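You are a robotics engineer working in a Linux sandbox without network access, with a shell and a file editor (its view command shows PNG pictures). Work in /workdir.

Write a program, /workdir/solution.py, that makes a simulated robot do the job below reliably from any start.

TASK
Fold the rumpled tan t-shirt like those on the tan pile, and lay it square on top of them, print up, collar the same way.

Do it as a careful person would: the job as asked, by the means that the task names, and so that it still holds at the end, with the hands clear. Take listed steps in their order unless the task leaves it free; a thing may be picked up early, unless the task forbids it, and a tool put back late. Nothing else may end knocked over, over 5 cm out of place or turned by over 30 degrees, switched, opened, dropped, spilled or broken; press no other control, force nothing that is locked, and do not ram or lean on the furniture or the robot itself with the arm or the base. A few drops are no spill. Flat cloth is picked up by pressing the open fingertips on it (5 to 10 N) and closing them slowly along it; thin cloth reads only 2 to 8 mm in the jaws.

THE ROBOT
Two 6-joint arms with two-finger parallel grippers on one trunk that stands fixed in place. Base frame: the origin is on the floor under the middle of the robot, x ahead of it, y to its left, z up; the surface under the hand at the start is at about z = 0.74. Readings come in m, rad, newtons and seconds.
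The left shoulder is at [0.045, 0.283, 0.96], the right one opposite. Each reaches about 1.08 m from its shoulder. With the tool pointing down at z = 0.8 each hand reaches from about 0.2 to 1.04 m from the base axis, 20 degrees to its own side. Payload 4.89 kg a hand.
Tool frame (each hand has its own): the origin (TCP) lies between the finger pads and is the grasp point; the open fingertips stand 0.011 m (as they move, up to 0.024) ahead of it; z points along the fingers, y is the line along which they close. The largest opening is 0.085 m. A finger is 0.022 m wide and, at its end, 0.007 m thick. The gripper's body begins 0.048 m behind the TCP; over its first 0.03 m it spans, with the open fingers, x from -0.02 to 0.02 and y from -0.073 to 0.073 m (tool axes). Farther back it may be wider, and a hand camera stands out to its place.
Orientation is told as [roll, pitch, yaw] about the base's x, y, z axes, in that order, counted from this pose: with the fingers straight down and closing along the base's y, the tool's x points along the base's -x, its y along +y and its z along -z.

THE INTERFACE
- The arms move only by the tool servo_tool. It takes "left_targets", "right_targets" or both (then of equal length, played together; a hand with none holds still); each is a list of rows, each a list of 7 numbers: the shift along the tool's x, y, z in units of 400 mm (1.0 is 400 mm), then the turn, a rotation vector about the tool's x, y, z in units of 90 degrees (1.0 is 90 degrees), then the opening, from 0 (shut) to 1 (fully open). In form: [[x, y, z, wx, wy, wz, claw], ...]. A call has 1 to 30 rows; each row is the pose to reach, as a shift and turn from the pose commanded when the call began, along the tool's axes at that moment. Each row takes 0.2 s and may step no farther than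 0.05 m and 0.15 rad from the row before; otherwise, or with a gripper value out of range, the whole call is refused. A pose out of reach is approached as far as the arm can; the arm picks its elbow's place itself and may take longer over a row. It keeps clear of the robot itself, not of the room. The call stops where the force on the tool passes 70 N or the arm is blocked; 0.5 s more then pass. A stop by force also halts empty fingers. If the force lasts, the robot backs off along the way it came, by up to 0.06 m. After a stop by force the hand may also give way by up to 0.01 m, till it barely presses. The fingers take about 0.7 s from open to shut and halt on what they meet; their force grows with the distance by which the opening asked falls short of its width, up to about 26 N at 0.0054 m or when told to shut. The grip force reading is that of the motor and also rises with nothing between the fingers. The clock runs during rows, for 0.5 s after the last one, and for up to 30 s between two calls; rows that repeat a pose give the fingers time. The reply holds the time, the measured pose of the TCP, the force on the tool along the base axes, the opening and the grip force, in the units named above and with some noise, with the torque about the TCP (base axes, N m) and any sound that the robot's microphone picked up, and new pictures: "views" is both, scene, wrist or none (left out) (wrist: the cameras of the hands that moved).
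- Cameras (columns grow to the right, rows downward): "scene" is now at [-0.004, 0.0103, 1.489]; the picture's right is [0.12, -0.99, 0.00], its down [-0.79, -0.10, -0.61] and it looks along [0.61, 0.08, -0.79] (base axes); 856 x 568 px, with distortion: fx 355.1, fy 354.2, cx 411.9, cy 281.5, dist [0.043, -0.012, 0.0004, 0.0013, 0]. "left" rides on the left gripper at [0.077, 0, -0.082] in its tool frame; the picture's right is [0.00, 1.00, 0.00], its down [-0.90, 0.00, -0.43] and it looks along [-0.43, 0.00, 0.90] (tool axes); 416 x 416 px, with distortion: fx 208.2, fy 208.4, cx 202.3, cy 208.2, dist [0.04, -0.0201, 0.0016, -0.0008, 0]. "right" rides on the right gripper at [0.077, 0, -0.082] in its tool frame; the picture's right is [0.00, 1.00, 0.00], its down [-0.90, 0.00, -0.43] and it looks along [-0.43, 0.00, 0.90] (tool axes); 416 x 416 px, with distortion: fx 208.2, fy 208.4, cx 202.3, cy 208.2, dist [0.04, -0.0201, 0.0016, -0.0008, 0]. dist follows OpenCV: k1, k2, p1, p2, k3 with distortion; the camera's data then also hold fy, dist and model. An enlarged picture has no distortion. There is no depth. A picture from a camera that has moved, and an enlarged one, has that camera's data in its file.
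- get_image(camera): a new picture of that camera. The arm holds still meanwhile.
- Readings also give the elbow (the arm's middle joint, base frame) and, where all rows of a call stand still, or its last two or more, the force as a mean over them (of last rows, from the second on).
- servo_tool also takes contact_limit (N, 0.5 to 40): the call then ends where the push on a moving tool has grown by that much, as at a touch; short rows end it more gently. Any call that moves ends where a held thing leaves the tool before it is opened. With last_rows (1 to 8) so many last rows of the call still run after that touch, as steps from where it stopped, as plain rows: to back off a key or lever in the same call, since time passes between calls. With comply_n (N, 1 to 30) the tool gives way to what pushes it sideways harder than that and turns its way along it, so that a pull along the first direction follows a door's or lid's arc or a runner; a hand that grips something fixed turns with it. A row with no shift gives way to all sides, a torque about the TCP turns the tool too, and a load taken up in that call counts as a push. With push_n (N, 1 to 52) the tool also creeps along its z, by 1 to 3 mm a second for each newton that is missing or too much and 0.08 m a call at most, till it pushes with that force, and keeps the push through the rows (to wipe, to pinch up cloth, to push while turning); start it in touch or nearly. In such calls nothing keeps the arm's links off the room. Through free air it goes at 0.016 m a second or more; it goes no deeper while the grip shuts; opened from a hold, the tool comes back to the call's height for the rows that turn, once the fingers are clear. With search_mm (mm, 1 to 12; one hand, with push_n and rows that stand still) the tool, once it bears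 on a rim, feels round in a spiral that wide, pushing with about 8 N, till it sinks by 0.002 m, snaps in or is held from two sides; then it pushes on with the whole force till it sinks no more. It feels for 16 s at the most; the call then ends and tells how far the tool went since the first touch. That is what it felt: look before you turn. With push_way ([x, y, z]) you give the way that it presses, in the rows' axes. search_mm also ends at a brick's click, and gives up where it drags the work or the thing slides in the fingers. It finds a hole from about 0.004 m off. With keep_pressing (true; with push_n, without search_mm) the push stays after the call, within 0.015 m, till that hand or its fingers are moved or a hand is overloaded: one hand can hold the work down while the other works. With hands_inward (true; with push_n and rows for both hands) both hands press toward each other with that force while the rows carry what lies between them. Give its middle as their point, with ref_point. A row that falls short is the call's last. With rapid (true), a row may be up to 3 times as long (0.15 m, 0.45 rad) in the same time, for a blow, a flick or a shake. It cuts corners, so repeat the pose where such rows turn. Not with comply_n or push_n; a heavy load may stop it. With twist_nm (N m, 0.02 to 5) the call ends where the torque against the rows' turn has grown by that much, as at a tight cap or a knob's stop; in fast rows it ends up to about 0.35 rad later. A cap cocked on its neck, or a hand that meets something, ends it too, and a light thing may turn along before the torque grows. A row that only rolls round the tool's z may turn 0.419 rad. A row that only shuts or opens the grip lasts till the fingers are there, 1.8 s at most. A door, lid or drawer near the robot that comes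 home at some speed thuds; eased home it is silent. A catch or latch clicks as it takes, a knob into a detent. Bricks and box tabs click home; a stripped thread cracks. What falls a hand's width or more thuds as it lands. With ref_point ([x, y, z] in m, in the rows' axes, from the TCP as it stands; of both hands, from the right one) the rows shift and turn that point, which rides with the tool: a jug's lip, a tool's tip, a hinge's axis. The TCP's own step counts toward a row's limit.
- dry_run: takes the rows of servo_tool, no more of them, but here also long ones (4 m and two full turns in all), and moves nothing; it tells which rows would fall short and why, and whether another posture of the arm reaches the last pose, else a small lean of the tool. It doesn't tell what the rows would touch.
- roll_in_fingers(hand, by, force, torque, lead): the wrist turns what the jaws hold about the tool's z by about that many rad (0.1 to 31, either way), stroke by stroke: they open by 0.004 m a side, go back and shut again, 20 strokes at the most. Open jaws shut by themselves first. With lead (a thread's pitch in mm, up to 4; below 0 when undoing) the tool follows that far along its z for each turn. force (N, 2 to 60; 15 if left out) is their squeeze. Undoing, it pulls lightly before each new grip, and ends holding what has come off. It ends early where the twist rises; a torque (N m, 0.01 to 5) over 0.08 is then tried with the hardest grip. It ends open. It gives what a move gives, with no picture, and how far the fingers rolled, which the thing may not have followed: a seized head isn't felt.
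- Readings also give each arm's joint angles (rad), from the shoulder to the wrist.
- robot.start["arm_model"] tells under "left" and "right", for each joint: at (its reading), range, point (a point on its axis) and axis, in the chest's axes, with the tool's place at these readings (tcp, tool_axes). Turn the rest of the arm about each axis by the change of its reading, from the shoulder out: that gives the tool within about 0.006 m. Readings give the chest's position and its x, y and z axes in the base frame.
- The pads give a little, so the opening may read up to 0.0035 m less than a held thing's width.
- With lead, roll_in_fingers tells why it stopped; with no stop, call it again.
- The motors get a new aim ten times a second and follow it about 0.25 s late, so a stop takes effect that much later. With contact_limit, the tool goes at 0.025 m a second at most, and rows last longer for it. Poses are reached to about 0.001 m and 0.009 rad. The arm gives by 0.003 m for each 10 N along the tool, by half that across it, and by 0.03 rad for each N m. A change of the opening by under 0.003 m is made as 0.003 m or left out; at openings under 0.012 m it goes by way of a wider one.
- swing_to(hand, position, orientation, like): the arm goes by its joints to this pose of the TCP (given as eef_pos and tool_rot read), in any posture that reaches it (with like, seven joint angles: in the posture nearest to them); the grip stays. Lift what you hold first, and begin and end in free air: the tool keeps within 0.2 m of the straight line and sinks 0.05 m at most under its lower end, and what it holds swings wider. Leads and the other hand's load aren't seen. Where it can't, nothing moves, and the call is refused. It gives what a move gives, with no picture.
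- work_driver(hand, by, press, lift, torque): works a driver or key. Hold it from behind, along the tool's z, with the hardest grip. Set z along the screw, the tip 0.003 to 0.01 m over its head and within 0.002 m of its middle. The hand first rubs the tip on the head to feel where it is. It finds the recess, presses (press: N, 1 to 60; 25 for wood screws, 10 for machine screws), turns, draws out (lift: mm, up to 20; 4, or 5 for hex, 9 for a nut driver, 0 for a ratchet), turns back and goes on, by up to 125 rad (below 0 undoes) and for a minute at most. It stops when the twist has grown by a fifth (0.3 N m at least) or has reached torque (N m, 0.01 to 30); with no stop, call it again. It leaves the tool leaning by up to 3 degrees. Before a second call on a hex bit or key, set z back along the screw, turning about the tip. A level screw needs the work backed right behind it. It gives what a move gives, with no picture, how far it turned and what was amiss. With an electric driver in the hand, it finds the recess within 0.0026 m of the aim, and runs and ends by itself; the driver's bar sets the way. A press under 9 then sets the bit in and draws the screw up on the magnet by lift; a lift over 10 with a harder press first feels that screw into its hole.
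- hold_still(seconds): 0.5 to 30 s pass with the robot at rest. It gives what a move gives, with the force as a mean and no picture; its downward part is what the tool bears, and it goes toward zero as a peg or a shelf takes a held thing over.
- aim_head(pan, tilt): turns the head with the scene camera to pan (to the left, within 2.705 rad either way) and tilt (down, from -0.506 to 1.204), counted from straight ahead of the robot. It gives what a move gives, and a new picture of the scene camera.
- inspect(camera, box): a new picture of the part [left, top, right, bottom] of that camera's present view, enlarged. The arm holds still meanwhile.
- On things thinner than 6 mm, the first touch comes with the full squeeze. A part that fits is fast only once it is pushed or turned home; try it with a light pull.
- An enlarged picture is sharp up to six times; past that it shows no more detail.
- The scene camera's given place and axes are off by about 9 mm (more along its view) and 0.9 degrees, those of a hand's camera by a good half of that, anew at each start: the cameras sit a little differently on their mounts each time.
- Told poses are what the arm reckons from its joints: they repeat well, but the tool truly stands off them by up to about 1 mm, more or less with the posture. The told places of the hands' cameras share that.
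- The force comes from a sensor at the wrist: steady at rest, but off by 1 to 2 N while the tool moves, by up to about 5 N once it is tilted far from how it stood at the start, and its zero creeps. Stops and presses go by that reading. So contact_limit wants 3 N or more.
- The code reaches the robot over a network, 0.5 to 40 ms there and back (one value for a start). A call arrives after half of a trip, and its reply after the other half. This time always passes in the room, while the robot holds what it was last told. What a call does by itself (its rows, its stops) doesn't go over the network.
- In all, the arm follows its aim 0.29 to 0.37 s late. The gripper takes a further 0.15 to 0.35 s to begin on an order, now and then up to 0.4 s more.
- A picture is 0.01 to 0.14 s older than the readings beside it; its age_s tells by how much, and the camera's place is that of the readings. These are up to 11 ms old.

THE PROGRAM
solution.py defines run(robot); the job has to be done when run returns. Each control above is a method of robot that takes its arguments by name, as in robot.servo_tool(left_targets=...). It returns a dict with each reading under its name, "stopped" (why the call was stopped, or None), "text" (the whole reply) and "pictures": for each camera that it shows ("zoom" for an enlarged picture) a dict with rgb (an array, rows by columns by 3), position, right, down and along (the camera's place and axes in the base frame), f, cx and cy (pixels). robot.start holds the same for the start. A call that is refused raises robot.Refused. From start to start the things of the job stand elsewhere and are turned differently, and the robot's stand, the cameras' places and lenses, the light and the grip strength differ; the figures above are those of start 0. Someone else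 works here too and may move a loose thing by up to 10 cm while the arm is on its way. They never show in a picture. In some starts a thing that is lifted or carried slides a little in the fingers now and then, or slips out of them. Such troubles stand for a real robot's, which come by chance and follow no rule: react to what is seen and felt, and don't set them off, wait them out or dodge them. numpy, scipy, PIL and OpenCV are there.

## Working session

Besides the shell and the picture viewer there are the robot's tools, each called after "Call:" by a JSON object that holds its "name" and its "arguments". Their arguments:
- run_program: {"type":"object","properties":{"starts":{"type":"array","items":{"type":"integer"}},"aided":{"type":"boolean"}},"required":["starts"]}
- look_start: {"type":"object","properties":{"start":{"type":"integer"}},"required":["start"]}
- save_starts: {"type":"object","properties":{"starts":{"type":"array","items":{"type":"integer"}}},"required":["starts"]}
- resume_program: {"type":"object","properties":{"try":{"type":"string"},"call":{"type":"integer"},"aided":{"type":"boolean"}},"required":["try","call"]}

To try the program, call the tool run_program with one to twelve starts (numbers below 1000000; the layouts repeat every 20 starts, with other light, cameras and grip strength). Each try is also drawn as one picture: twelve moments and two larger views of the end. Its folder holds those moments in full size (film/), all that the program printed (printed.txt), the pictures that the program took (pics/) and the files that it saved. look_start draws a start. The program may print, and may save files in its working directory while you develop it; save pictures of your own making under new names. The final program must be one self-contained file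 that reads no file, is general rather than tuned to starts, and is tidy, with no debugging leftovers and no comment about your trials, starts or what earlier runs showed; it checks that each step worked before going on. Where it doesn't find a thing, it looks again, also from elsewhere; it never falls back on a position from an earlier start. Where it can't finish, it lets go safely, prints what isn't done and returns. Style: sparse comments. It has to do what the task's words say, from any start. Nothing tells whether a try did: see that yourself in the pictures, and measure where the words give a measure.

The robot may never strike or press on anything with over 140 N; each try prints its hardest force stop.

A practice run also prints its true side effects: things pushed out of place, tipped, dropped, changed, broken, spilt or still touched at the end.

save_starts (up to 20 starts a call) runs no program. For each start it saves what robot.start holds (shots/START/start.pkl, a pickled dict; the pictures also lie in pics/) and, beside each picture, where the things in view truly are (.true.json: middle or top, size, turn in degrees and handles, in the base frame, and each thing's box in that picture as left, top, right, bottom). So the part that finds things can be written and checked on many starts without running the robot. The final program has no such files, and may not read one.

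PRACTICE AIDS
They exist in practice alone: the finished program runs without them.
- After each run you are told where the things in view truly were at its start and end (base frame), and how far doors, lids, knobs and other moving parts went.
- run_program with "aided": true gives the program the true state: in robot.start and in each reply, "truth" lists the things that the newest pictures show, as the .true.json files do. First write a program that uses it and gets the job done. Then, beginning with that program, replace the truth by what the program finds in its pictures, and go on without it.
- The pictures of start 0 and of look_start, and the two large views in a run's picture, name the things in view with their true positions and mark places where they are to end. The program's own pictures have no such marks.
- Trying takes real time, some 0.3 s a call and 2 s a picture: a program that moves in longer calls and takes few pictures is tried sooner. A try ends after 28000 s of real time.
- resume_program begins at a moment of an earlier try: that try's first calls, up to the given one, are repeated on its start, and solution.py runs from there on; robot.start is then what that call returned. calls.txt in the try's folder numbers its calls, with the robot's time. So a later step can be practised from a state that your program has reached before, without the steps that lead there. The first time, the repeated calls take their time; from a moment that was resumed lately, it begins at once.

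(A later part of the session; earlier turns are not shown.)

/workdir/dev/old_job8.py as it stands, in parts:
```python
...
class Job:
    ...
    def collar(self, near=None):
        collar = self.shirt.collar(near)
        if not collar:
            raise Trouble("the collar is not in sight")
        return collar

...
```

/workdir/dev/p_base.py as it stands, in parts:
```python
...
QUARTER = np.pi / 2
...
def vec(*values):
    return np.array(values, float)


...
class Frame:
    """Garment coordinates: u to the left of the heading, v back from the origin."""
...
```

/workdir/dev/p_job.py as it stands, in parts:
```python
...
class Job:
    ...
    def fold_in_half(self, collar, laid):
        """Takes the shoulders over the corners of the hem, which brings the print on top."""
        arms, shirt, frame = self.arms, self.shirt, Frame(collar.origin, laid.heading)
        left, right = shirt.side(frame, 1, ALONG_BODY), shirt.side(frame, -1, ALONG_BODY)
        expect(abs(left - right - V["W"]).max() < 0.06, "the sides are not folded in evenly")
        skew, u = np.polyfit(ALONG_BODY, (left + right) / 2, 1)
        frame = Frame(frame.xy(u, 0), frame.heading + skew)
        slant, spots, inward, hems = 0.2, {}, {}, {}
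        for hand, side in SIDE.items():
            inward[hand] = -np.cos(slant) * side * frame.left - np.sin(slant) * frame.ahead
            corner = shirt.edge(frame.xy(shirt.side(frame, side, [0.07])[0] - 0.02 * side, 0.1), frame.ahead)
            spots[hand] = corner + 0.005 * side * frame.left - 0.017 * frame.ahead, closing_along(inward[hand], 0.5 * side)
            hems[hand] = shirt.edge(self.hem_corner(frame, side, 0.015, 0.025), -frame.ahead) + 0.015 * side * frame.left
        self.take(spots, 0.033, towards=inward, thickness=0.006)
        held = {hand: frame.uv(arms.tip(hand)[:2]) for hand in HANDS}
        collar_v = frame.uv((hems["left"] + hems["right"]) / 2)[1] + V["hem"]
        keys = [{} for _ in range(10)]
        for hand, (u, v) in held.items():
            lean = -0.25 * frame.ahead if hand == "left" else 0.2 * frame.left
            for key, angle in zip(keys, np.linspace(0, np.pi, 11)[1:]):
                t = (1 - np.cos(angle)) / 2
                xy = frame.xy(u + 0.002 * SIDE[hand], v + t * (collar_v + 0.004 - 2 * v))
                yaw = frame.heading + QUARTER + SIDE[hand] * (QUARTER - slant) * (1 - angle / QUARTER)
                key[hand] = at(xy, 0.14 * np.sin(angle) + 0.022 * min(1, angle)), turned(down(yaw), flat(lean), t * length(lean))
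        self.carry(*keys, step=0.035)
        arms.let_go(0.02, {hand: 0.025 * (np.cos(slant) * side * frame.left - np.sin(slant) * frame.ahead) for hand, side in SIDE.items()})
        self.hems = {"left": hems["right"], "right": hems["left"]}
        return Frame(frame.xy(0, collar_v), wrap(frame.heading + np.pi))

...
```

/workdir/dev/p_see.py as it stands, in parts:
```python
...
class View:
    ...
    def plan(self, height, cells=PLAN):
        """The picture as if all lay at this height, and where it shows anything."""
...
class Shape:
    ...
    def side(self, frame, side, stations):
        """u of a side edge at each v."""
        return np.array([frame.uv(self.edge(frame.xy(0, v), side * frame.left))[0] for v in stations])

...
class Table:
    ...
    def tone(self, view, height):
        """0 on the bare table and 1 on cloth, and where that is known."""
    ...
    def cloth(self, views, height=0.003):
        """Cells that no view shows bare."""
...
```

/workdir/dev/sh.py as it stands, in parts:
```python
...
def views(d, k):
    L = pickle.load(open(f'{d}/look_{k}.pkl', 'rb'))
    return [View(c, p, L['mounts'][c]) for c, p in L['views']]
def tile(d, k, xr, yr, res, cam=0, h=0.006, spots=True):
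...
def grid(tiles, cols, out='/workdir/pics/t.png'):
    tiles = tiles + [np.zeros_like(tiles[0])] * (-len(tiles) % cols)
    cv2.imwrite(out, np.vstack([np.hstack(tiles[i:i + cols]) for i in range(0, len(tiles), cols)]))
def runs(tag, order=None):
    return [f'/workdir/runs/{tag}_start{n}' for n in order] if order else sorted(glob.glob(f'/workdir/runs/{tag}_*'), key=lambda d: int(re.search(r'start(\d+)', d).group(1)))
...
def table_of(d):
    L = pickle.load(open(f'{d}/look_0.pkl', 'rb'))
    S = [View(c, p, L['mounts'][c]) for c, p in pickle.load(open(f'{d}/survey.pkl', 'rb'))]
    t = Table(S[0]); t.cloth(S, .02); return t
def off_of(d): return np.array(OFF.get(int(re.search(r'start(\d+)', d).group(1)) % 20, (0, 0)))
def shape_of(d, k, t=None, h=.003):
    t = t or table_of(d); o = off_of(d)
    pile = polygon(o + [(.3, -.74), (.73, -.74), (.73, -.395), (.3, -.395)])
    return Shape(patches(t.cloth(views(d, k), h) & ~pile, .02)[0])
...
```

View /workdir/pics/t.png

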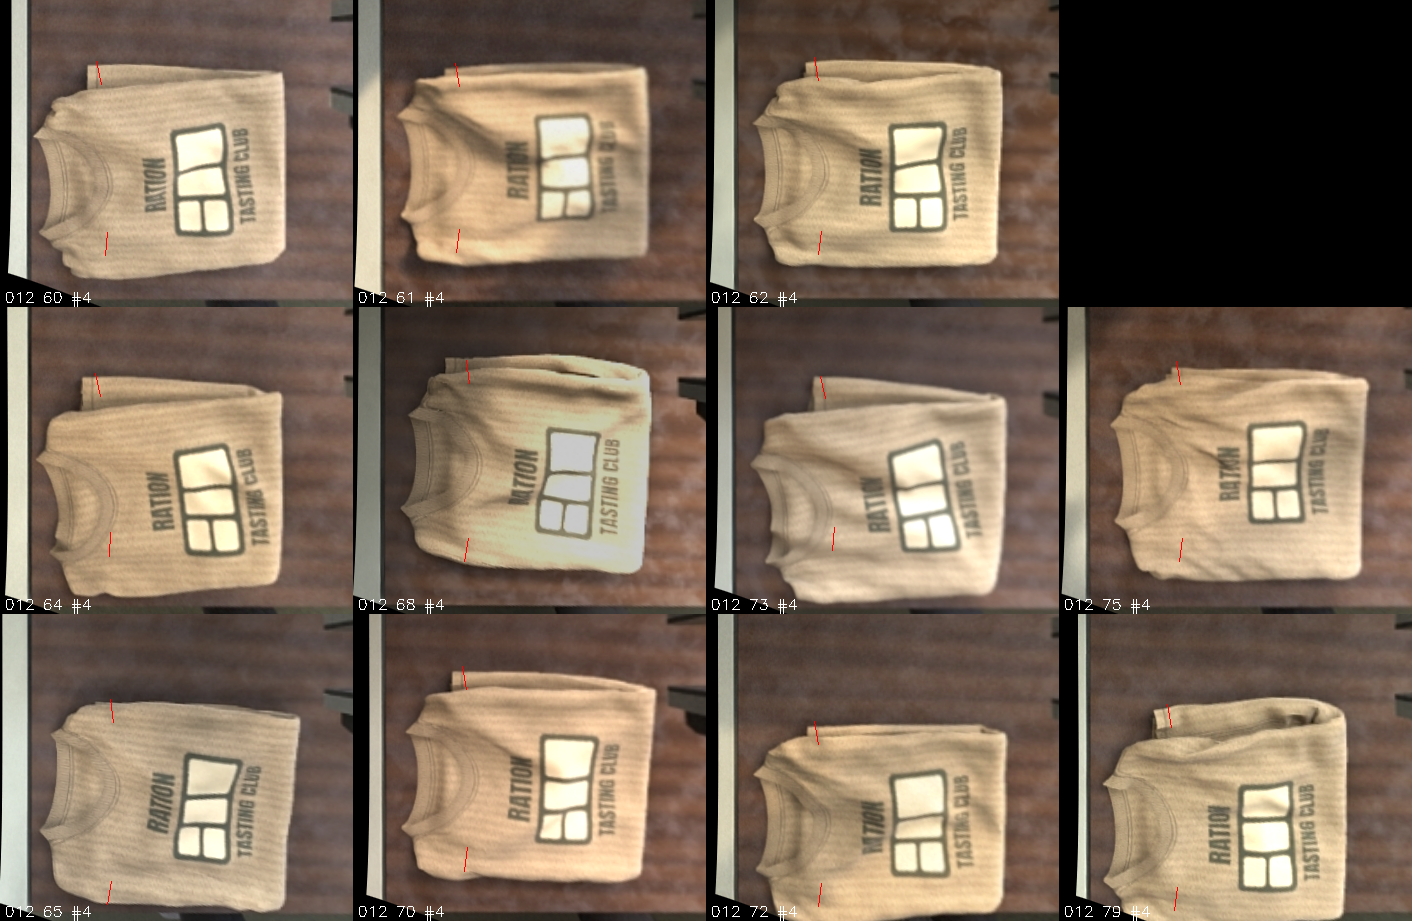

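View /workdir/pics/t2.png

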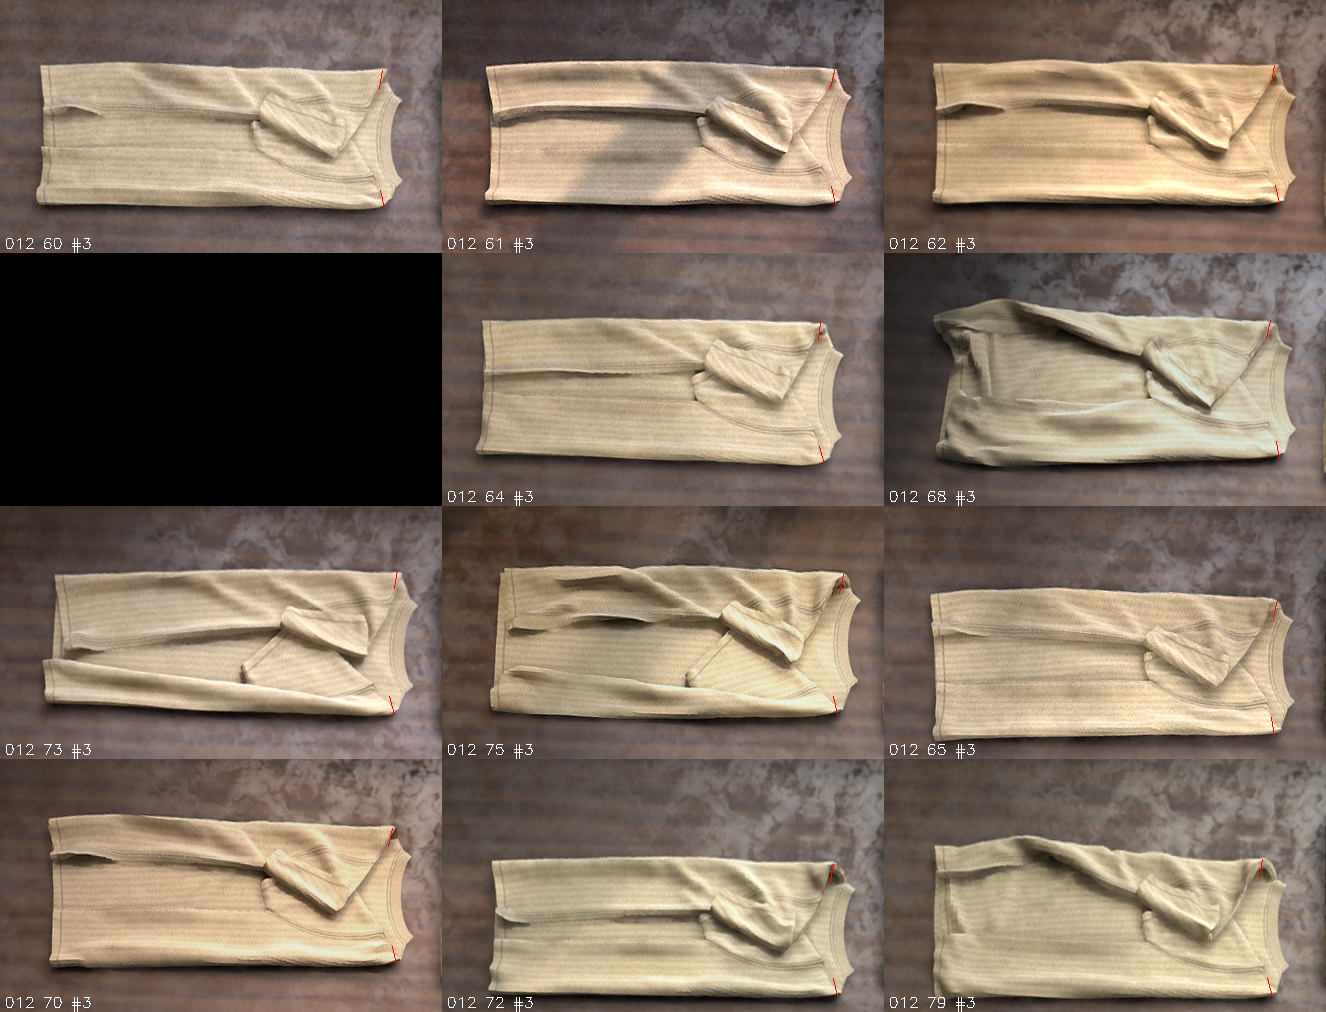

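```bash
cd /workdir; for n in 60 64 65; do echo == $n; awk '/^SPOTS 3/,/^LOOK 4/' runs/012_start$n/log.txt | cut -c1-230 | sed 's/real=[0-9]* //'; done; ls runs/012_start60/pics | tr '\n' ' '
```

```text
== 60
SPOTS 3 [[0.6096, -0.3021, 2.98], [0.3816, -0.3059, 0.24]]
48 take/hover/travel t=123.9 | l [0.657, 0.055, 1.056] F=[-0.1, 0.4, -0.1] o=33.3 g=0.1 | r [0.382, -0.305, 0.833] F=[0.1, 0.3, 0.1] o=32.9 g=0.0 
49 take/hover/travel t=127.7 | l [0.608, -0.3, 0.833] F=[0.3, 0.2, -0.2] o=33.3 g=0.1 | r [0.381, -0.306, 0.833] F=[0.0, 0.2, 0.5] o=32.9 g=0.1 
DRIFT 0.006 0.56 0.56 (80, 80)
51 take/pinch/move t=129.5 | l [0.609, -0.3, 0.77] F=[-0.4, -0.1, -0.1] o=33.3 g=0.1 | r [0.381, -0.305, 0.769] F=[0.1, -0.3, -0.1] o=33.3 g=0.1 
52 pinch/press/stay t=130.7 | l [0.609, -0.301, 0.767] F=[-0.6, 0.4, 8.4] o=33.6 g=1.1 | r [0.382, -0.305, 0.766] F=[-0.2, 0.2, 6.3] o=33.6 g=1.0 
53 take/take/pinch t=132.1 | l [0.601, -0.3, 0.768] F=[1.6, 0.5, 8.1] o=14.4 g=0.7 | r [0.391, -0.303, 0.767] F=[-0.9, 0.8, 8.0] o=13.7 g=0.4 
54 pinch/grip/stay t=137.7 | l [0.6, -0.299, 0.768] F=[-0.5, 1.3, 7.1] o=6.5 g=4.6 | r [0.391, -0.303, 0.767] F=[0.2, 0.4, 7.9] o=4.4 g=26.2 
55 fold_in_half/carry/move t=143.7 | l [0.578, 0.394, 0.782] F=[-0.5, 0.2, -0.7] o=3.2 g=26.7 | r [0.361, 0.373, 0.78] F=[0.2, 0.5, 0.8] o=4.0 g=26.7 
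56 let_go/grip/stay t=145.0 | l [0.578, 0.394, 0.782] F=[-0.2, 0.6, -0.8] o=19.9 g=0.0 | r [0.361, 0.373, 0.78] F=[-0.4, 0.9, 0.6] o=19.9 g=0.0 
57 fold_in_half/let_go/move t=147.2 | l [0.61, 0.4, 0.871] F=[-0.4, 0.6, -0.6] o=19.9 g=0.1 | r [0.336, 0.371, 0.87] F=[0.0, 0.7, 0.2] o=19.9 g=0.0 
58 look/views_from/travel t=151.3 | l [0.678, 0.218, 1.159] F=[-0.2, 0.5, -1.1] o=19.9 g=0.1 | r [0.678, -0.198, 1.16] F=[-0.2, 0.1, -0.1] o=19.9 g=0.0 
DRIFT 0.032 0.68 0.68 (80, 80)
LOOK 4 after call 59 []
== 64
SPOTS 3 [[0.6116, -0.2961, 3.02], [0.3763, -0.3015, 0.28]]
48 take/hover/travel t=129.0 | l [0.608, -0.297, 0.834] F=[0.0, 0.1, 0.3] o=33.3 g=0.0 | r [0.377, -0.302, 0.834] F=[0.2, 0.2, 0.1] o=33.3 g=0.2 
DRIFT 0.006 0.56 0.56 (80, 80)
50 take/pinch/move t=130.8 | l [0.609, -0.296, 0.77] F=[0.4, 0.0, 0.4] o=33.3 g=0.1 | r [0.377, -0.302, 0.769] F=[-0.2, 0.3, 0.6] o=33.3 g=0.1 
51 pinch/press/stay t=132.1 | l [0.61, -0.296, 0.766] F=[0.0, 0.9, 9.1] o=33.6 g=0.9 | r [0.377, -0.302, 0.766] F=[-0.1, -0.5, 7.8] o=33.6 g=0.2 
52 take/take/pinch t=133.6 | l [0.601, -0.296, 0.766] F=[2.8, 0.0, 8.2] o=11.2 g=0.7 | r [0.385, -0.3, 0.767] F=[-2.1, -0.3, 9.9] o=10.9 g=0.1 
53 pinch/grip/stay t=139.3 | l [0.6, -0.296, 0.766] F=[0.2, 1.4, 7.2] o=3.2 g=10.6 | r [0.386, -0.299, 0.767] F=[-0.7, -0.4, 6.6] o=3.5 g=7.7 
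54 fold_in_half/carry/move t=145.3 | l [0.556, 0.402, 0.783] F=[0.0, 0.0, 0.3] o=2.9 g=8.1 | r [0.331, 0.365, 0.782] F=[-0.5, 0.0, 1.3] o=3.2 g=7.1 
55 let_go/grip/stay t=146.6 | l [0.556, 0.402, 0.783] F=[-0.1, 0.3, 0.5] o=19.5 g=0.1 | r [0.331, 0.365, 0.782] F=[-0.7, 0.4, 1.5] o=20.0 g=0.0 
56 fold_in_half/let_go/move t=148.9 | l [0.588, 0.41, 0.872] F=[-0.3, 0.4, 0.3] o=19.5 g=0.0 | r [0.306, 0.362, 0.871] F=[-0.1, 0.0, -0.2] o=20.0 g=0.0 
57 look/views_from/travel t=153.2 | l [0.678, 0.216, 1.158] F=[0.4, 0.1, -0.2] o=19.5 g=0.2 | r [0.674, -0.2, 1.16] F=[0.2, -0.1, 0.2] o=20.0 g=0.1 
DRIFT 0.034 0.76 0.76 (80, 80)
LOOK 4 after call 58 []
== 65
SPOTS 3 [[0.6165, -0.3727, 2.92], [0.3925, -0.3687, 0.18]]
47 take/hover/travel t=127.0 | l [0.619, -0.363, 0.83] F=[0.3, 0.6, 0.2] o=33.7 g=0.0 | r [0.393, -0.369, 0.832] F=[0.1, -0.3, 0.3] o=33.3 g=0.0 
DRIFT 0.006 0.6 0.6 (80, 80)
49 take/pinch/move t=128.8 | l [0.619, -0.363, 0.771] F=[0.0, 0.4, 0.9] o=33.7 g=0.0 | r [0.393, -0.368, 0.77] F=[0.1, -0.3, 0.7] o=33.3 g=0.2 
50 pinch/press/stay t=130.2 | l [0.619, -0.366, 0.767] F=[0.0, 1.7, 6.9] o=34.0 g=0.8 | r [0.394, -0.368, 0.766] F=[-0.7, -0.3, 5.9] o=33.7 g=0.5 
51 take/take/pinch t=132.2 | l [0.61, -0.364, 0.768] F=[1.2, 0.1, 8.9] o=11.2 g=0.2 | r [0.403, -0.366, 0.767] F=[-0.7, -1.5, 11.5] o=11.9 g=0.6 
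52 pinch/grip/stay t=133.8 | l [0.609, -0.364, 0.768] F=[-0.7, 1.5, 8.6] o=2.7 g=23.2 | r [0.403, -0.366, 0.767] F=[0.9, 0.8, 8.8] o=4.4 g=14.4 
53 fold_in_half/carry/move t=139.9 | l [0.626, 0.327, 0.784] F=[-0.2, -0.5, 1.1] o=2.4 g=22.6 | r [0.413, 0.322, 0.78] F=[0.3, -1.2, 0.9] o=3.7 g=23.1 
54 let_go/grip/stay t=141.3 | l [0.626, 0.327, 0.784] F=[0.1, -0.4, 0.8] o=20.4 g=0.2 | r [0.413, 0.322, 0.78] F=[0.2, -0.6, 0.1] o=19.7 g=0.0 
55 fold_in_half/let_go/move t=143.5 | l [0.658, 0.332, 0.872] F=[0.2, -0.3, 0.3] o=20.4 g=0.0 | r [0.388, 0.322, 0.87] F=[0.4, -0.6, -0.8] o=19.7 g=0.0 
56 look/views_from/travel t=147.6 | l [0.725, 0.167, 1.158] F=[0.3, 0.0, -0.1] o=20.4 g=0.1 | r [0.724, -0.249, 1.159] F=[-0.5, 0.0, -0.1] o=19.7 g=0.0 
DRIFT 0.032 0.52 0.52 (80, 80)
LOOK 4 after call 57 []
000_left.json 000_left.png 000_right.json 000_right.png 000_scene.json 000_scene.png 001_scene.json 001_scene.png 002_left.json 002_left.png 002_right.json 002_right.png 003_zoom.json 003_zoom.png 004_left.json 004_left.png 004_right.json 004_right.png 005_left.json 005_left.png 005_right.json 005_right.png 007_left.json 007_left.png 007_right.json 007_right.png 008_right.json 008_right.png 010_left.json 010_left.png 010_right.json 010_right.png 011_zoom.json 011_zoom.png 014_zoom.json 014_zoom.png 018_scene.json 018_scene.png 019_scene.json 019_scene.png 022_left.json 022_left.png 022_right.json 022_right.png 024_zoom.json 024_zoom.png 027_zoom.json 027_zoom.png 032_scene.json 032_scene.png 040_scene.json 040_scene.png 043_left.json 043_left.png 043_right.json 043_right.png 045_zoom.json 045_zoom.png 048_zoom.json 048_zoom.png 053_scene.json 053_scene.png 056_left.json 056_left.png 056_right.json 056_right.png 058_zoom.json 058_zoom.png 062_zoom.json 062_zoom.png 069_scene.json 069_scene.png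 072_left.json 072_left.png 072_right.json 072_right.png 073_zoom.json 073_zoom.png 076_zoom.json 076_zoom.png 085_left.json 085_left.png 085_right.json 085_right.png 087_zoom.json 087_zoom.png 088_scene.json 088_scene.png 089_scene.json 089_scene.png 092_left.json 092_left.png 092_right.json 092_right.png 094_left.json 094_left.png 094_right.json 094_right.png 095_zoom.json 095_zoom.png 096_right.json 096_right.png 097_left.json 097_left.png 097_right.json 097_right.png 099_right.json 099_right.png 
```

```bash
cd /workdir; grep -n "polyfit" dev/old_job*.py dev/p_job.py; grep -n "skew\|slope" dev/old_job8.py | head -20; python - <<'F'
exec(open('/workdir/dev/sh.py').read())
def log(*a): pass
A=np.arange(0.1,0.63,0.04)
for d in runs('012',[60,61,62,64,65,70,72,73,75]):
    t=table_of(d); o=off_of(d)
    for k in (2,3):
        s=shape_of(d,k,t); near=Frame(vec(max(.512,t.near+.18),t.left-.812),-QUARTER); c=s.collar(near)
        f=Frame(c.origin,-QUARTER)
        r=s.side(f,-1,A); l=s.side(f,1,A)
        print(d[-2:],k,'collar',c.origin.round(3),round(c.heading+QUARTER,3),'near',np.polyfit(A,r,1).round(3), *(('far',np.polyfit(A,l,1).round(3),'W',(l-r)[[0,4,8,-1]].round(3)) if k==3 else ()))
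F
```

```text
dev/old_job6.py:156:        return np.polyfit(stations, [frame.uv(self.shirt.edge(frame.xy(0, v), side * frame.left))[0] for v in stations], 1)
dev/old_job7.py:158:        return np.polyfit(stations, [frame.uv(self.shirt.edge(frame.xy(0, v), side * frame.left))[0] for v in stations], 1)
dev/old_job8.py:158:        return np.polyfit(stations, [frame.uv(self.shirt.edge(frame.xy(0, v), side * frame.left))[0] for v in stations], 1)
dev/p_job.py:233:        frame = Frame(frame.origin, frame.heading + np.polyfit(ALONG_BODY, shirt.side(frame, -1, ALONG_BODY), 1)[0])
dev/p_job.py:262:        skew, u = np.polyfit(ALONG_BODY, (left + right) / 2, 1)
87:        def key(xy, height, heading, slope, tilt):
91:                tip = at(frame.xy(u - 0.008 * SIDE[hand], lower * np.cos(slope)), height - lower * np.sin(slope))
138:        def key(x, height, skew=flap, rise=0.0):
140:            return {"left": (at((x - skew, y + np.sqrt(span**2 - skew**2 - rise**2)), height + rise), down(-QUARTER)),
145:        skew = flap - rise
146:        arms.move({"left": at(shoulder + span * way, 0.1), "right": at(shoulder, 0.1)}, key(top - 0.1, 0.42, 0.12), key(top, 0.53, skew, rise))
150:        arms.move(key(end + 0.38 + V["drag2"], 0.39, skew, rise), key(end + 0.06 + V["drag2"] / 2, 0.06, skew, rise), laid)
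60 2 collar [ 0.49  -0.345] -0.008 near [ 0.011 -0.126]
60 3 collar [ 0.498 -0.344] 0.01 near [ 0.016 -0.134] far [0.026 0.124] W [0.261 0.259 0.259 0.263]
61 2 collar [ 0.498 -0.362] 0.011 near [-0.002 -0.126]
61 3 collar [ 0.503 -0.359] 0.013 near [-0.003 -0.127] far [0.016 0.127] W [0.255 0.258 0.267 0.259]
62 2 collar [ 0.498 -0.365] -0.004 near [ 0.004 -0.128]
62 3 collar [ 0.503 -0.362] 0.001 near [ 0.01 -0.13] far [0.014 0.136] W [0.265 0.268 0.269 0.267]
64 2 collar [ 0.487 -0.342] -0.03 near [ 0.028 -0.13 ]
64 3 collar [ 0.491 -0.341] -0.019 near [ 0.038 -0.134] far [0.006 0.136] W [0.269 0.26  0.257 0.25 ]
65 2 collar [ 0.513 -0.412] -0.004 near [-0.013 -0.138]
65 3 collar [ 0.521 -0.407] 0.006 near [-0.011 -0.141] far [0.029 0.115] W [0.259 0.269 0.272 0.281]
70 2 collar [ 0.5   -0.316] 0.004 near [-0.006 -0.128]
70 3 collar [ 0.504 -0.313] 0.027 near [-0.003 -0.131] far [0.04  0.125] W [0.257 0.267 0.273 0.284]
72 2 collar [ 0.533 -0.267] -0.012 near [ 0.004 -0.127]
72 3 collar [ 0.54  -0.262] -0.01 near [ 0.011 -0.131] far [0.014 0.123] W [0.251 0.257 0.254 0.254]
73 2 collar [ 0.495 -0.372] -0.056 near [ 0.028 -0.136]
73 3 collar [ 0.498 -0.369] -0.058 near [ 0.041 -0.14 ] far [-0.011  0.136] W [0.269 0.263 0.258 0.242]
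75 2 collar [ 0.508 -0.373] -0.037 near [ 0.001 -0.147]
75 3 collar [ 0.508 -0.371] -0.035 near [ 0.008 -0.148] far [0.021 0.126] W [0.272 0.275 0.283 0.278]
```

```bash
cd /workdir; sed -n 152,215p dev/old_job8.py
```

```text
        arms.move({"left": at((crease, y), flap - 0.01)}, {"left": at((crease + flap - 0.015, y), 0.02)}, step=0.025)
        arms.let_go(opening=0.02, sweep={"left": vec(0, 0, 0), "right": vec(-V["sweep2"], 0, 0)})
        return goal

    def side_line(self, frame, side, stations):
        """u of the side edge as a straight line in v."""
        return np.polyfit(stations, [frame.uv(self.shirt.edge(frame.xy(0, v), side * frame.left))[0] for v in stations], 1)

    def fold_side(self, expected):
        shirt, collar = self.shirt, self.collar(expected)
        frame = Frame(collar.origin, expected.heading)
        slant, _ = self.side_line(frame, -1, np.arange(0.1, 0.63, 0.04))
        frame = Frame(collar.origin, expected.heading + np.arctan(slant))
        near = np.polyval(self.side_line(frame, -1, np.arange(0.1, 0.63, 0.04)), 0.2)
        crease = np.clip(-near, near + WIDTH - 0.01, near + WIDTH + 0.004)
        hem = self.hem_corner(frame, 1, 0.012, 0.02), down(frame.heading)
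        tip = shirt.corner(frame.left + 0.3 * frame.ahead)
        twist = 0
        if V["u3"] == "tip":
            sleeve = shirt.edge(tip - 0.008 * frame.ahead, frame.left) - 0.014 * frame.left, down(frame.heading)
        elif V["u3"] == "cuff":
            sleeve = shirt.edge(tip - 0.05 * frame.ahead, frame.left) - 0.014 * frame.left, down(frame.heading)
        else:
            sleeve = self.shoulder(frame, min(frame.uv(tip)[0] - 0.028, V["u3"]), -1.0)
            twist = -2 * wrap(angle_of(sleeve[1][:, 1]) - QUARTER - frame.heading) * V["twist3"]
        spots = {"left": hem, "right": sleeve}
        self.take(spots)
        keys = [{} for _ in range(8)]
        for hand, (xy, axes) in spots.items():
            u, v = frame.uv(xy)
            loose = u - crease - 0.0175 * abs(axes[:2, 1] @ frame.left) - 0.007
            for key, angle in zip(keys, np.linspace(0, np.pi, 9)[1:]):
                across = crease + np.cos(angle) * (u - crease if angle < QUARTER else loose)
                along = v + SIDE[hand] * V["taut3"] / 2 * np.sqrt(abs(np.sin(angle)))
                key[hand] = (at(frame.xy(across, along), V["arc3"] * loose * np.sin(angle) + 0.022 * min(1, angle)),
                             turned(axes, UP, twist * angle / np.pi * (hand == "right")))
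        self.arms.move(*keys, step=0.03)
        self.arms.let_go()
        return frame

    def strip(self, expected, stations):
        """The frame along the middle of the folded shirt, from its collar."""
        frame = Frame(self.collar(expected).origin, expected.heading)
        slant, u = (self.side_line(frame, 1, stations) + self.side_line(frame, -1, stations)) / 2
        return Frame(frame.xy(u, 0), frame.heading + np.arctan(slant))

    def lay_down(self, outward, sweep):
        self.arms.let_go(opening=0.02, sweep={hand: flat(sweep * outward[hand]) for hand in HANDS})

    def fold_in_half(self, expected):
        """Takes the shoulders over to the corners of the hem, which brings the print on top."""
        arms, shirt = self.arms, self.shirt
        frame = self.strip(expected, np.arange(0.1, 0.63, 0.04))
        slant, bite = V["slant4"], V["bite4"]
        spots, inward, hems = {}, {}, {}
        for hand, side in SIDE.items():
            inward[hand] = -np.cos(slant) * side * frame.left - np.sin(slant) * frame.ahead
            corner = shirt.corner(side * frame.left + 0.7 * frame.ahead) - 0.005 * frame.ahead
            spots[hand] = corner + (bite - 0.007) / 2 * inward[hand], closing_along(inward[hand], 0.5 * side)
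            hems[hand] = shirt.edge(self.hem_corner(frame, side, 0.015, 0.025), -frame.ahead) + 0.015 * side * frame.left
        self.take(spots, bite + 0.007, towards=inward, thickness=0.006)
        begin = {hand: frame.uv(arms.tip(hand)[:2]) for hand in HANDS}
        half = (begin["left"][0] - begin["right"][0] + V["taut4"]) / 2
        middle, hem = frame.uv((hems["left"] + hems["right"]) / 2)
```

```bash
cd /workdir; sed -i 's/frame.heading + np.polyfit(ALONG_BODY/frame.heading - np.polyfit(ALONG_BODY/; s/frame.heading + skew)/frame.heading - skew)/' dev/p_job.py; grep -n "polyfit\|- skew)" dev/p_job.py | cut -c1-160; python - <<'F'
exec(open('/workdir/dev/sh.py').read())
R=runs('012',[60,61,62,63,64,68,73,75,65,70,72,79])
grid([tile(d,1,(0.27,1.0),(-0.45,0.45),0.0026,cam=0,h=.004) for d in R],4)
grid([tile(d,2,(0.27,1.0),(-0.45,0.45),0.0026,cam=0,h=.004) for d in R],4,'/workdir/pics/t2.png')
F
```

```text
233:        frame = Frame(frame.origin, frame.heading - np.polyfit(ALONG_BODY, shirt.side(frame, -1, ALONG_BODY), 1)[0])
262:        skew, u = np.polyfit(ALONG_BODY, (left + right) / 2, 1)
263:        frame = Frame(frame.xy(u, 0), frame.heading - skew)
```

View /workdir/pics/t.png

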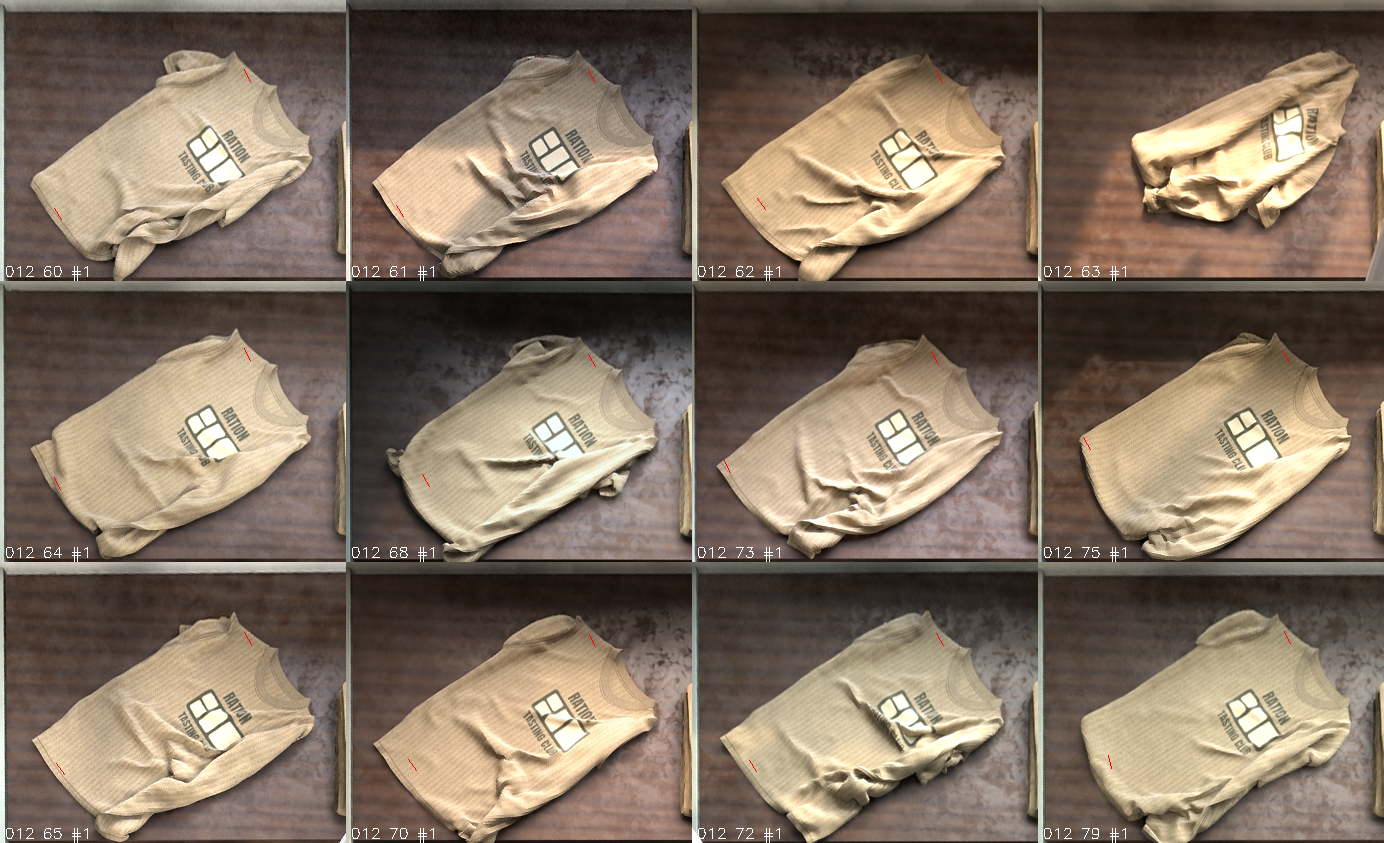

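View /workdir/pics/t2.png

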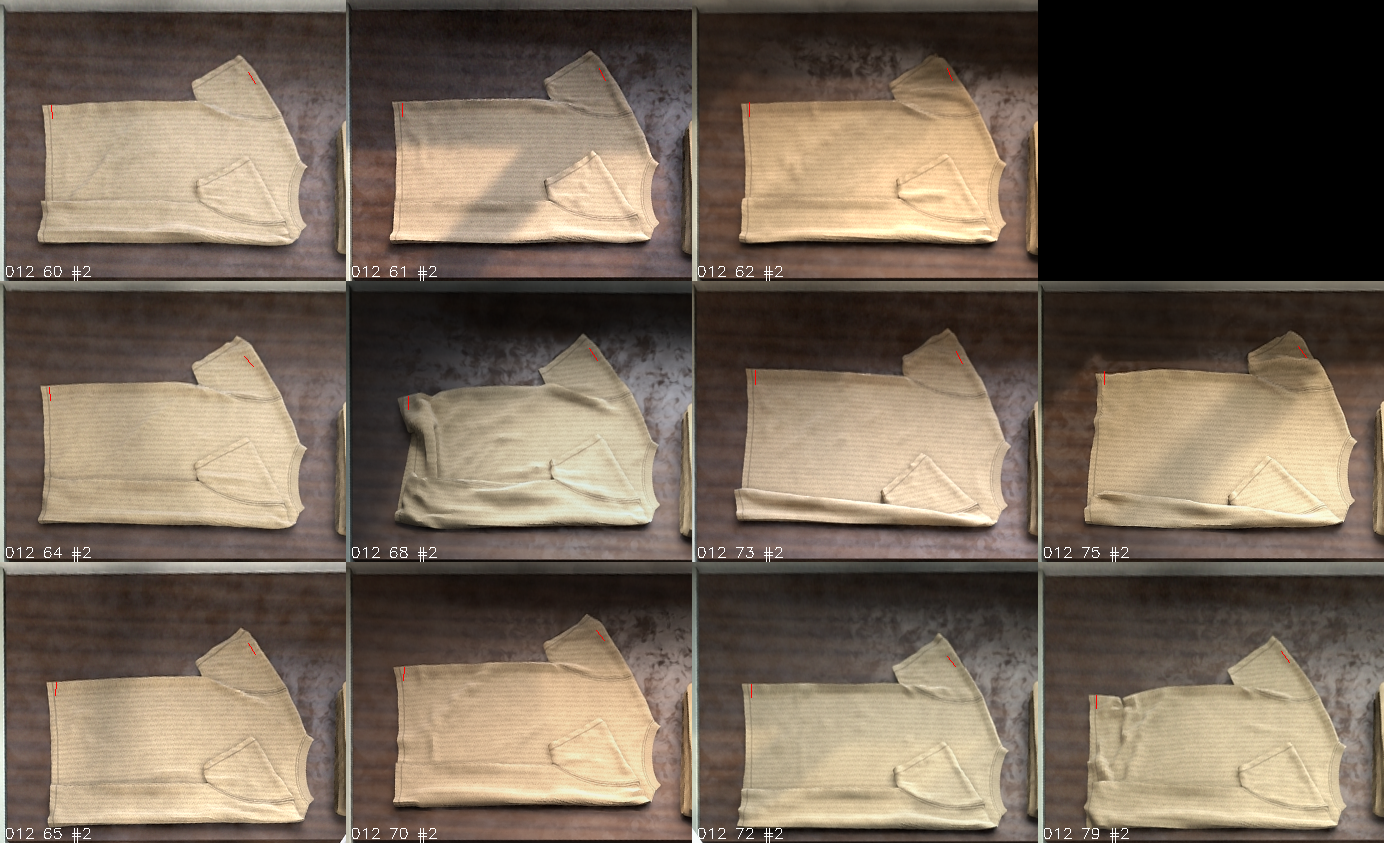

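```bash
cd /workdir; cut -c1-220 runs/012_start63/log.txt | sed 's/real=[0-9]* //' | tail -n +7; python - <<'F'
exec(open('/workdir/dev/sh.py').read())
R=runs('012',[60,61,62,63,64,68,73,75,65,70,72,79])
grid([tile(d,0,(0.27,0.9),(-0.42,0.42),0.0024,cam=0,h=.006) for d in R],4)
F
```

```text
PILE 0.036000000000000004 0.2851577401161194 0.3354835510253906 [ 0.66679132 -0.55912468] 0.0073528613735867054 TABLE 0.2745000123977661 0.972000002861023 0.43650001287460327
8 look/views_from/travel t=21.0 | l [0.674, 0.22, 1.159] F=[-0.3, -0.4, -0.2] o=85.3 g=0.1 | r [0.674, -0.196, 1.158] F=[-0.2, 0.1, 0.0] o=85.3 g=0.1 
DRIFT 0.036000000000000004 0.67 0.67 (80, 80)
10 look/views_from/travel t=23.1 | l [0.555, 0.133, 1.098] F=[0.5, 0.2, 0.3] o=85.3 g=0.1 | r [0.554, -0.27, 1.098] F=[-0.1, -0.2, 0.1] o=85.3 g=0.0 
DRIFT 0.036000000000000004 0.98 0.98 (80, 80)
12 look/views_from/travel t=25.5 | l [0.775, 0.262, 1.098] F=[-0.3, 0.1, -0.2] o=85.3 g=0.1 | r [0.774, -0.14, 1.098] F=[-0.1, 0.2, -0.1] o=85.3 g=0.0 
DRIFT 0.036000000000000004 0.39 0.39 (80, 80)
LOOK 0 after call 13 []
SPOTS 0 [[0.5884, 0.1566, 2.34], [0.5978, -0.0601, 2.21]]
14 take/hover/travel t=30.5 | l [0.588, 0.156, 0.834] F=[0.9, 0.0, 0.6] o=40.3 g=0.1 | r [0.598, -0.06, 0.833] F=[-0.1, 0.0, 0.2] o=39.7 g=0.1 
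DRIFT 0.006 0.96 0.96 (80, 80)
16 take/pinch/move t=32.4 | l [0.589, 0.156, 0.767] F=[0.2, 0.2, 0.1] o=40.3 g=0.1 | r [0.598, -0.06, 0.767] F=[-0.3, -0.4, 0.3] o=39.7 g=0.2 
17 pinch/press/stay t=33.7 | l [0.589, 0.155, 0.765] F=[-1.6, 0.5, 9.6] o=40.9 g=1.1 | r [0.599, -0.06, 0.765] F=[-2.4, -1.5, 10.7] o=40.3 g=1.0 
18 pinch/grip/stay t=35.2 | l [0.589, 0.155, 0.767] F=[0.4, -1.7, 9.3] o=4.1 g=21.9 | r [0.599, -0.059, 0.766] F=[0.2, 0.7, 8.6] o=2.0 g=21.7 
19 spread/carry/move t=41.5 | l [0.444, 0.353, 1.603] F=[2.0, 2.5, -0.2] o=3.5 g=21.4 | r [0.304, 0.258, 1.483] F=[0.0, 1.6, -2.9] o=1.7 g=21.7 
20 spread/carry/move t=48.3 | l [0.809, -0.331, 0.771] F=[5.6, -3.3, 53.2] o=3.2 g=21.8 | r [0.62, -0.313, 0.78] F=[0.0, 0.4, 0.7] o=1.7 g=21.5 
21 let_go/grip/stay t=49.8 | l [0.809, -0.331, 0.772] F=[1.3, 2.7, 13.6] o=25.2 g=0.0 | r [0.62, -0.313, 0.78] F=[-0.1, -0.1, 0.4] o=24.9 g=0.0 
22 spread/let_go/move t=51.4 | l [0.792, -0.308, 0.84] F=[2.1, 2.7, 0.1] o=25.2 g=0.0 | r [0.618, -0.308, 0.869] F=[0.1, -0.1, 0.0] o=24.9 g=0.2 
23 look/views_from/travel t=56.3 | l [0.674, 0.219, 1.158] F=[0.3, 0.0, -0.6] o=25.2 g=0.1 | r [0.675, -0.196, 1.158] F=[-0.2, -0.2, -0.1] o=24.9 g=0.1 
DRIFT 0.036000000000000004 0.67 0.67 (80, 80)
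25 look/views_from/travel t=58.2 | l [0.554, 0.135, 1.099] F=[0.1, 0.0, 0.6] o=25.2 g=0.1 | r [0.554, -0.27, 1.099] F=[-0.1, -0.3, 0.6] o=24.9 g=0.0 
DRIFT 0.036000000000000004 0.98 0.98 (80, 80)
27 look/views_from/travel t=60.5 | l [0.774, 0.263, 1.097] F=[0.2, -0.2, -0.4] o=25.2 g=0.1 | r [0.774, -0.141, 1.097] F=[0.1, -0.3, 0.3] o=24.9 g=0.1 
DRIFT 0.036000000000000004 0.39 0.39 (80, 80)
LOOK 1 after call 28 []
TROUBLE the collar is not where it was laid
```

View /workdir/pics/t.png

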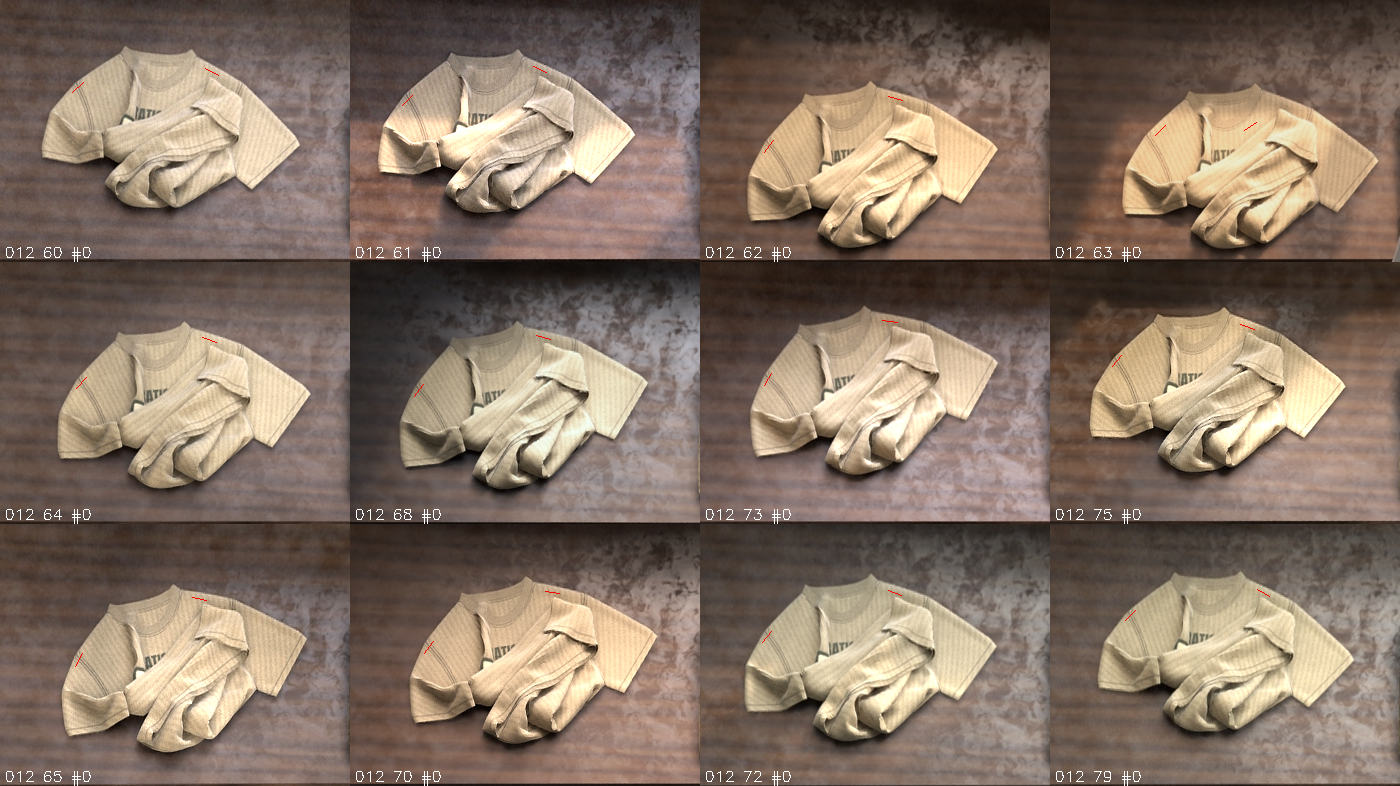

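View /workdir/runs/012_start63/film.png

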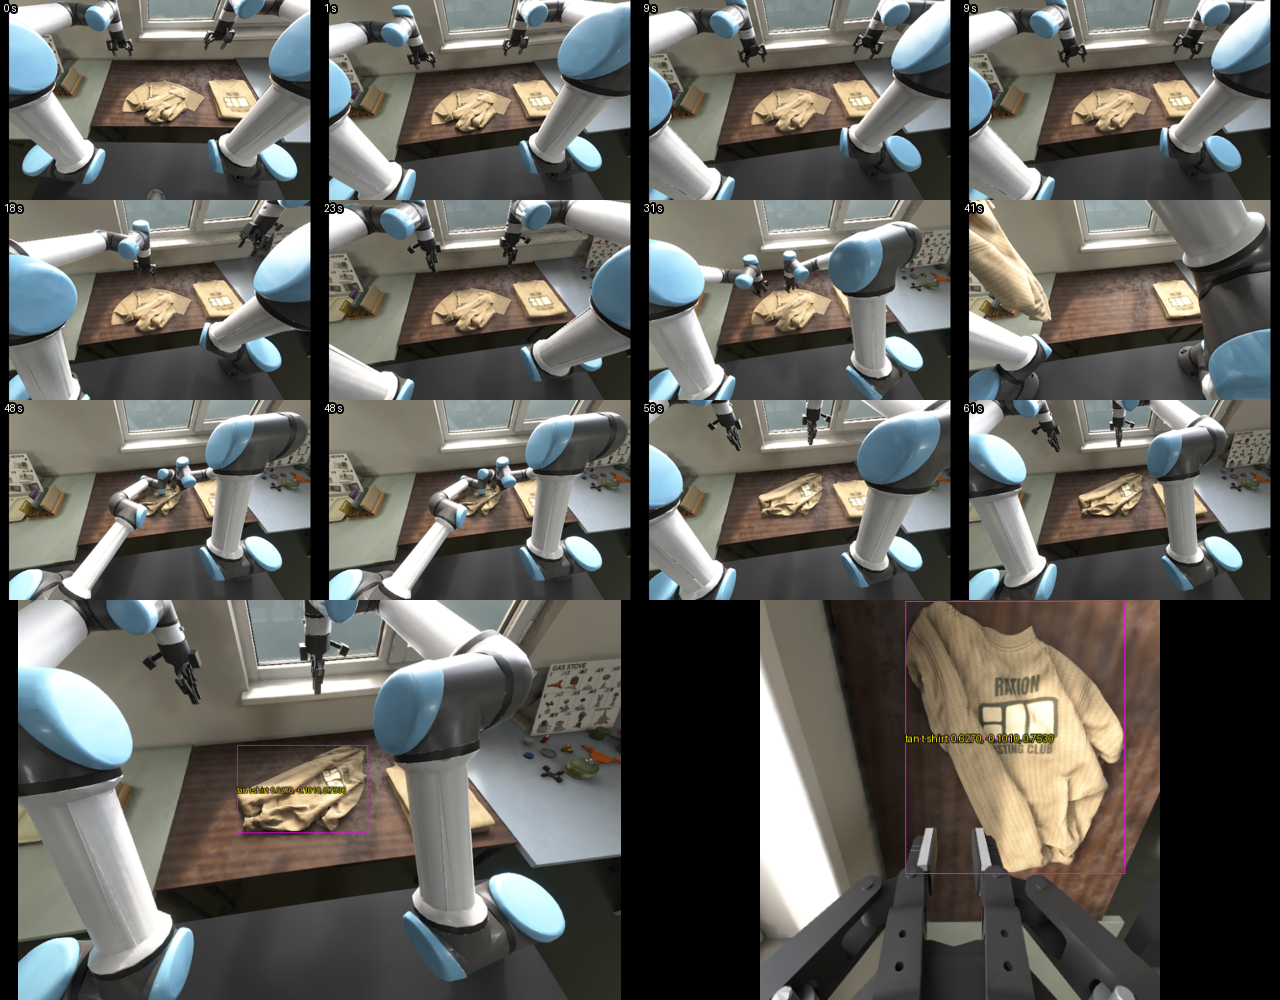

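```bash
cd /workdir; python - <<'F'
exec(open('/workdir/dev/sh.py').read())
d=runs('012',[63])[0]; t=table_of(d); print(t.levels)
T=[]
for v in views(d,0):
    rgb,seen=v.plan(.003); tone,s=t.tone(v,.003)
    T+= [rgb[120:640,130:980,::-1][::2,::2], cv2.applyColorMap((np.clip(tone*.5+.25,0,1)*255*s).astype('u1'),cv2.COLORMAP_JET)[120:640,130:980][::2,::2]]
m=t.cloth(views(d,0)); T=T[0::2]+T[1::2]+[np.dstack([m*255]*3).astype('u1')[120:640,130:980][::2,::2]]
grid(T,3)
F
```

```text
{'scene': (np.float32(-0.07094526), np.float32(0.11107516)), 'left': (np.float32(-0.0589571), np.float32(0.12678194)), 'right': (np.float32(-0.103759766), np.float32(0.17504025))}
```

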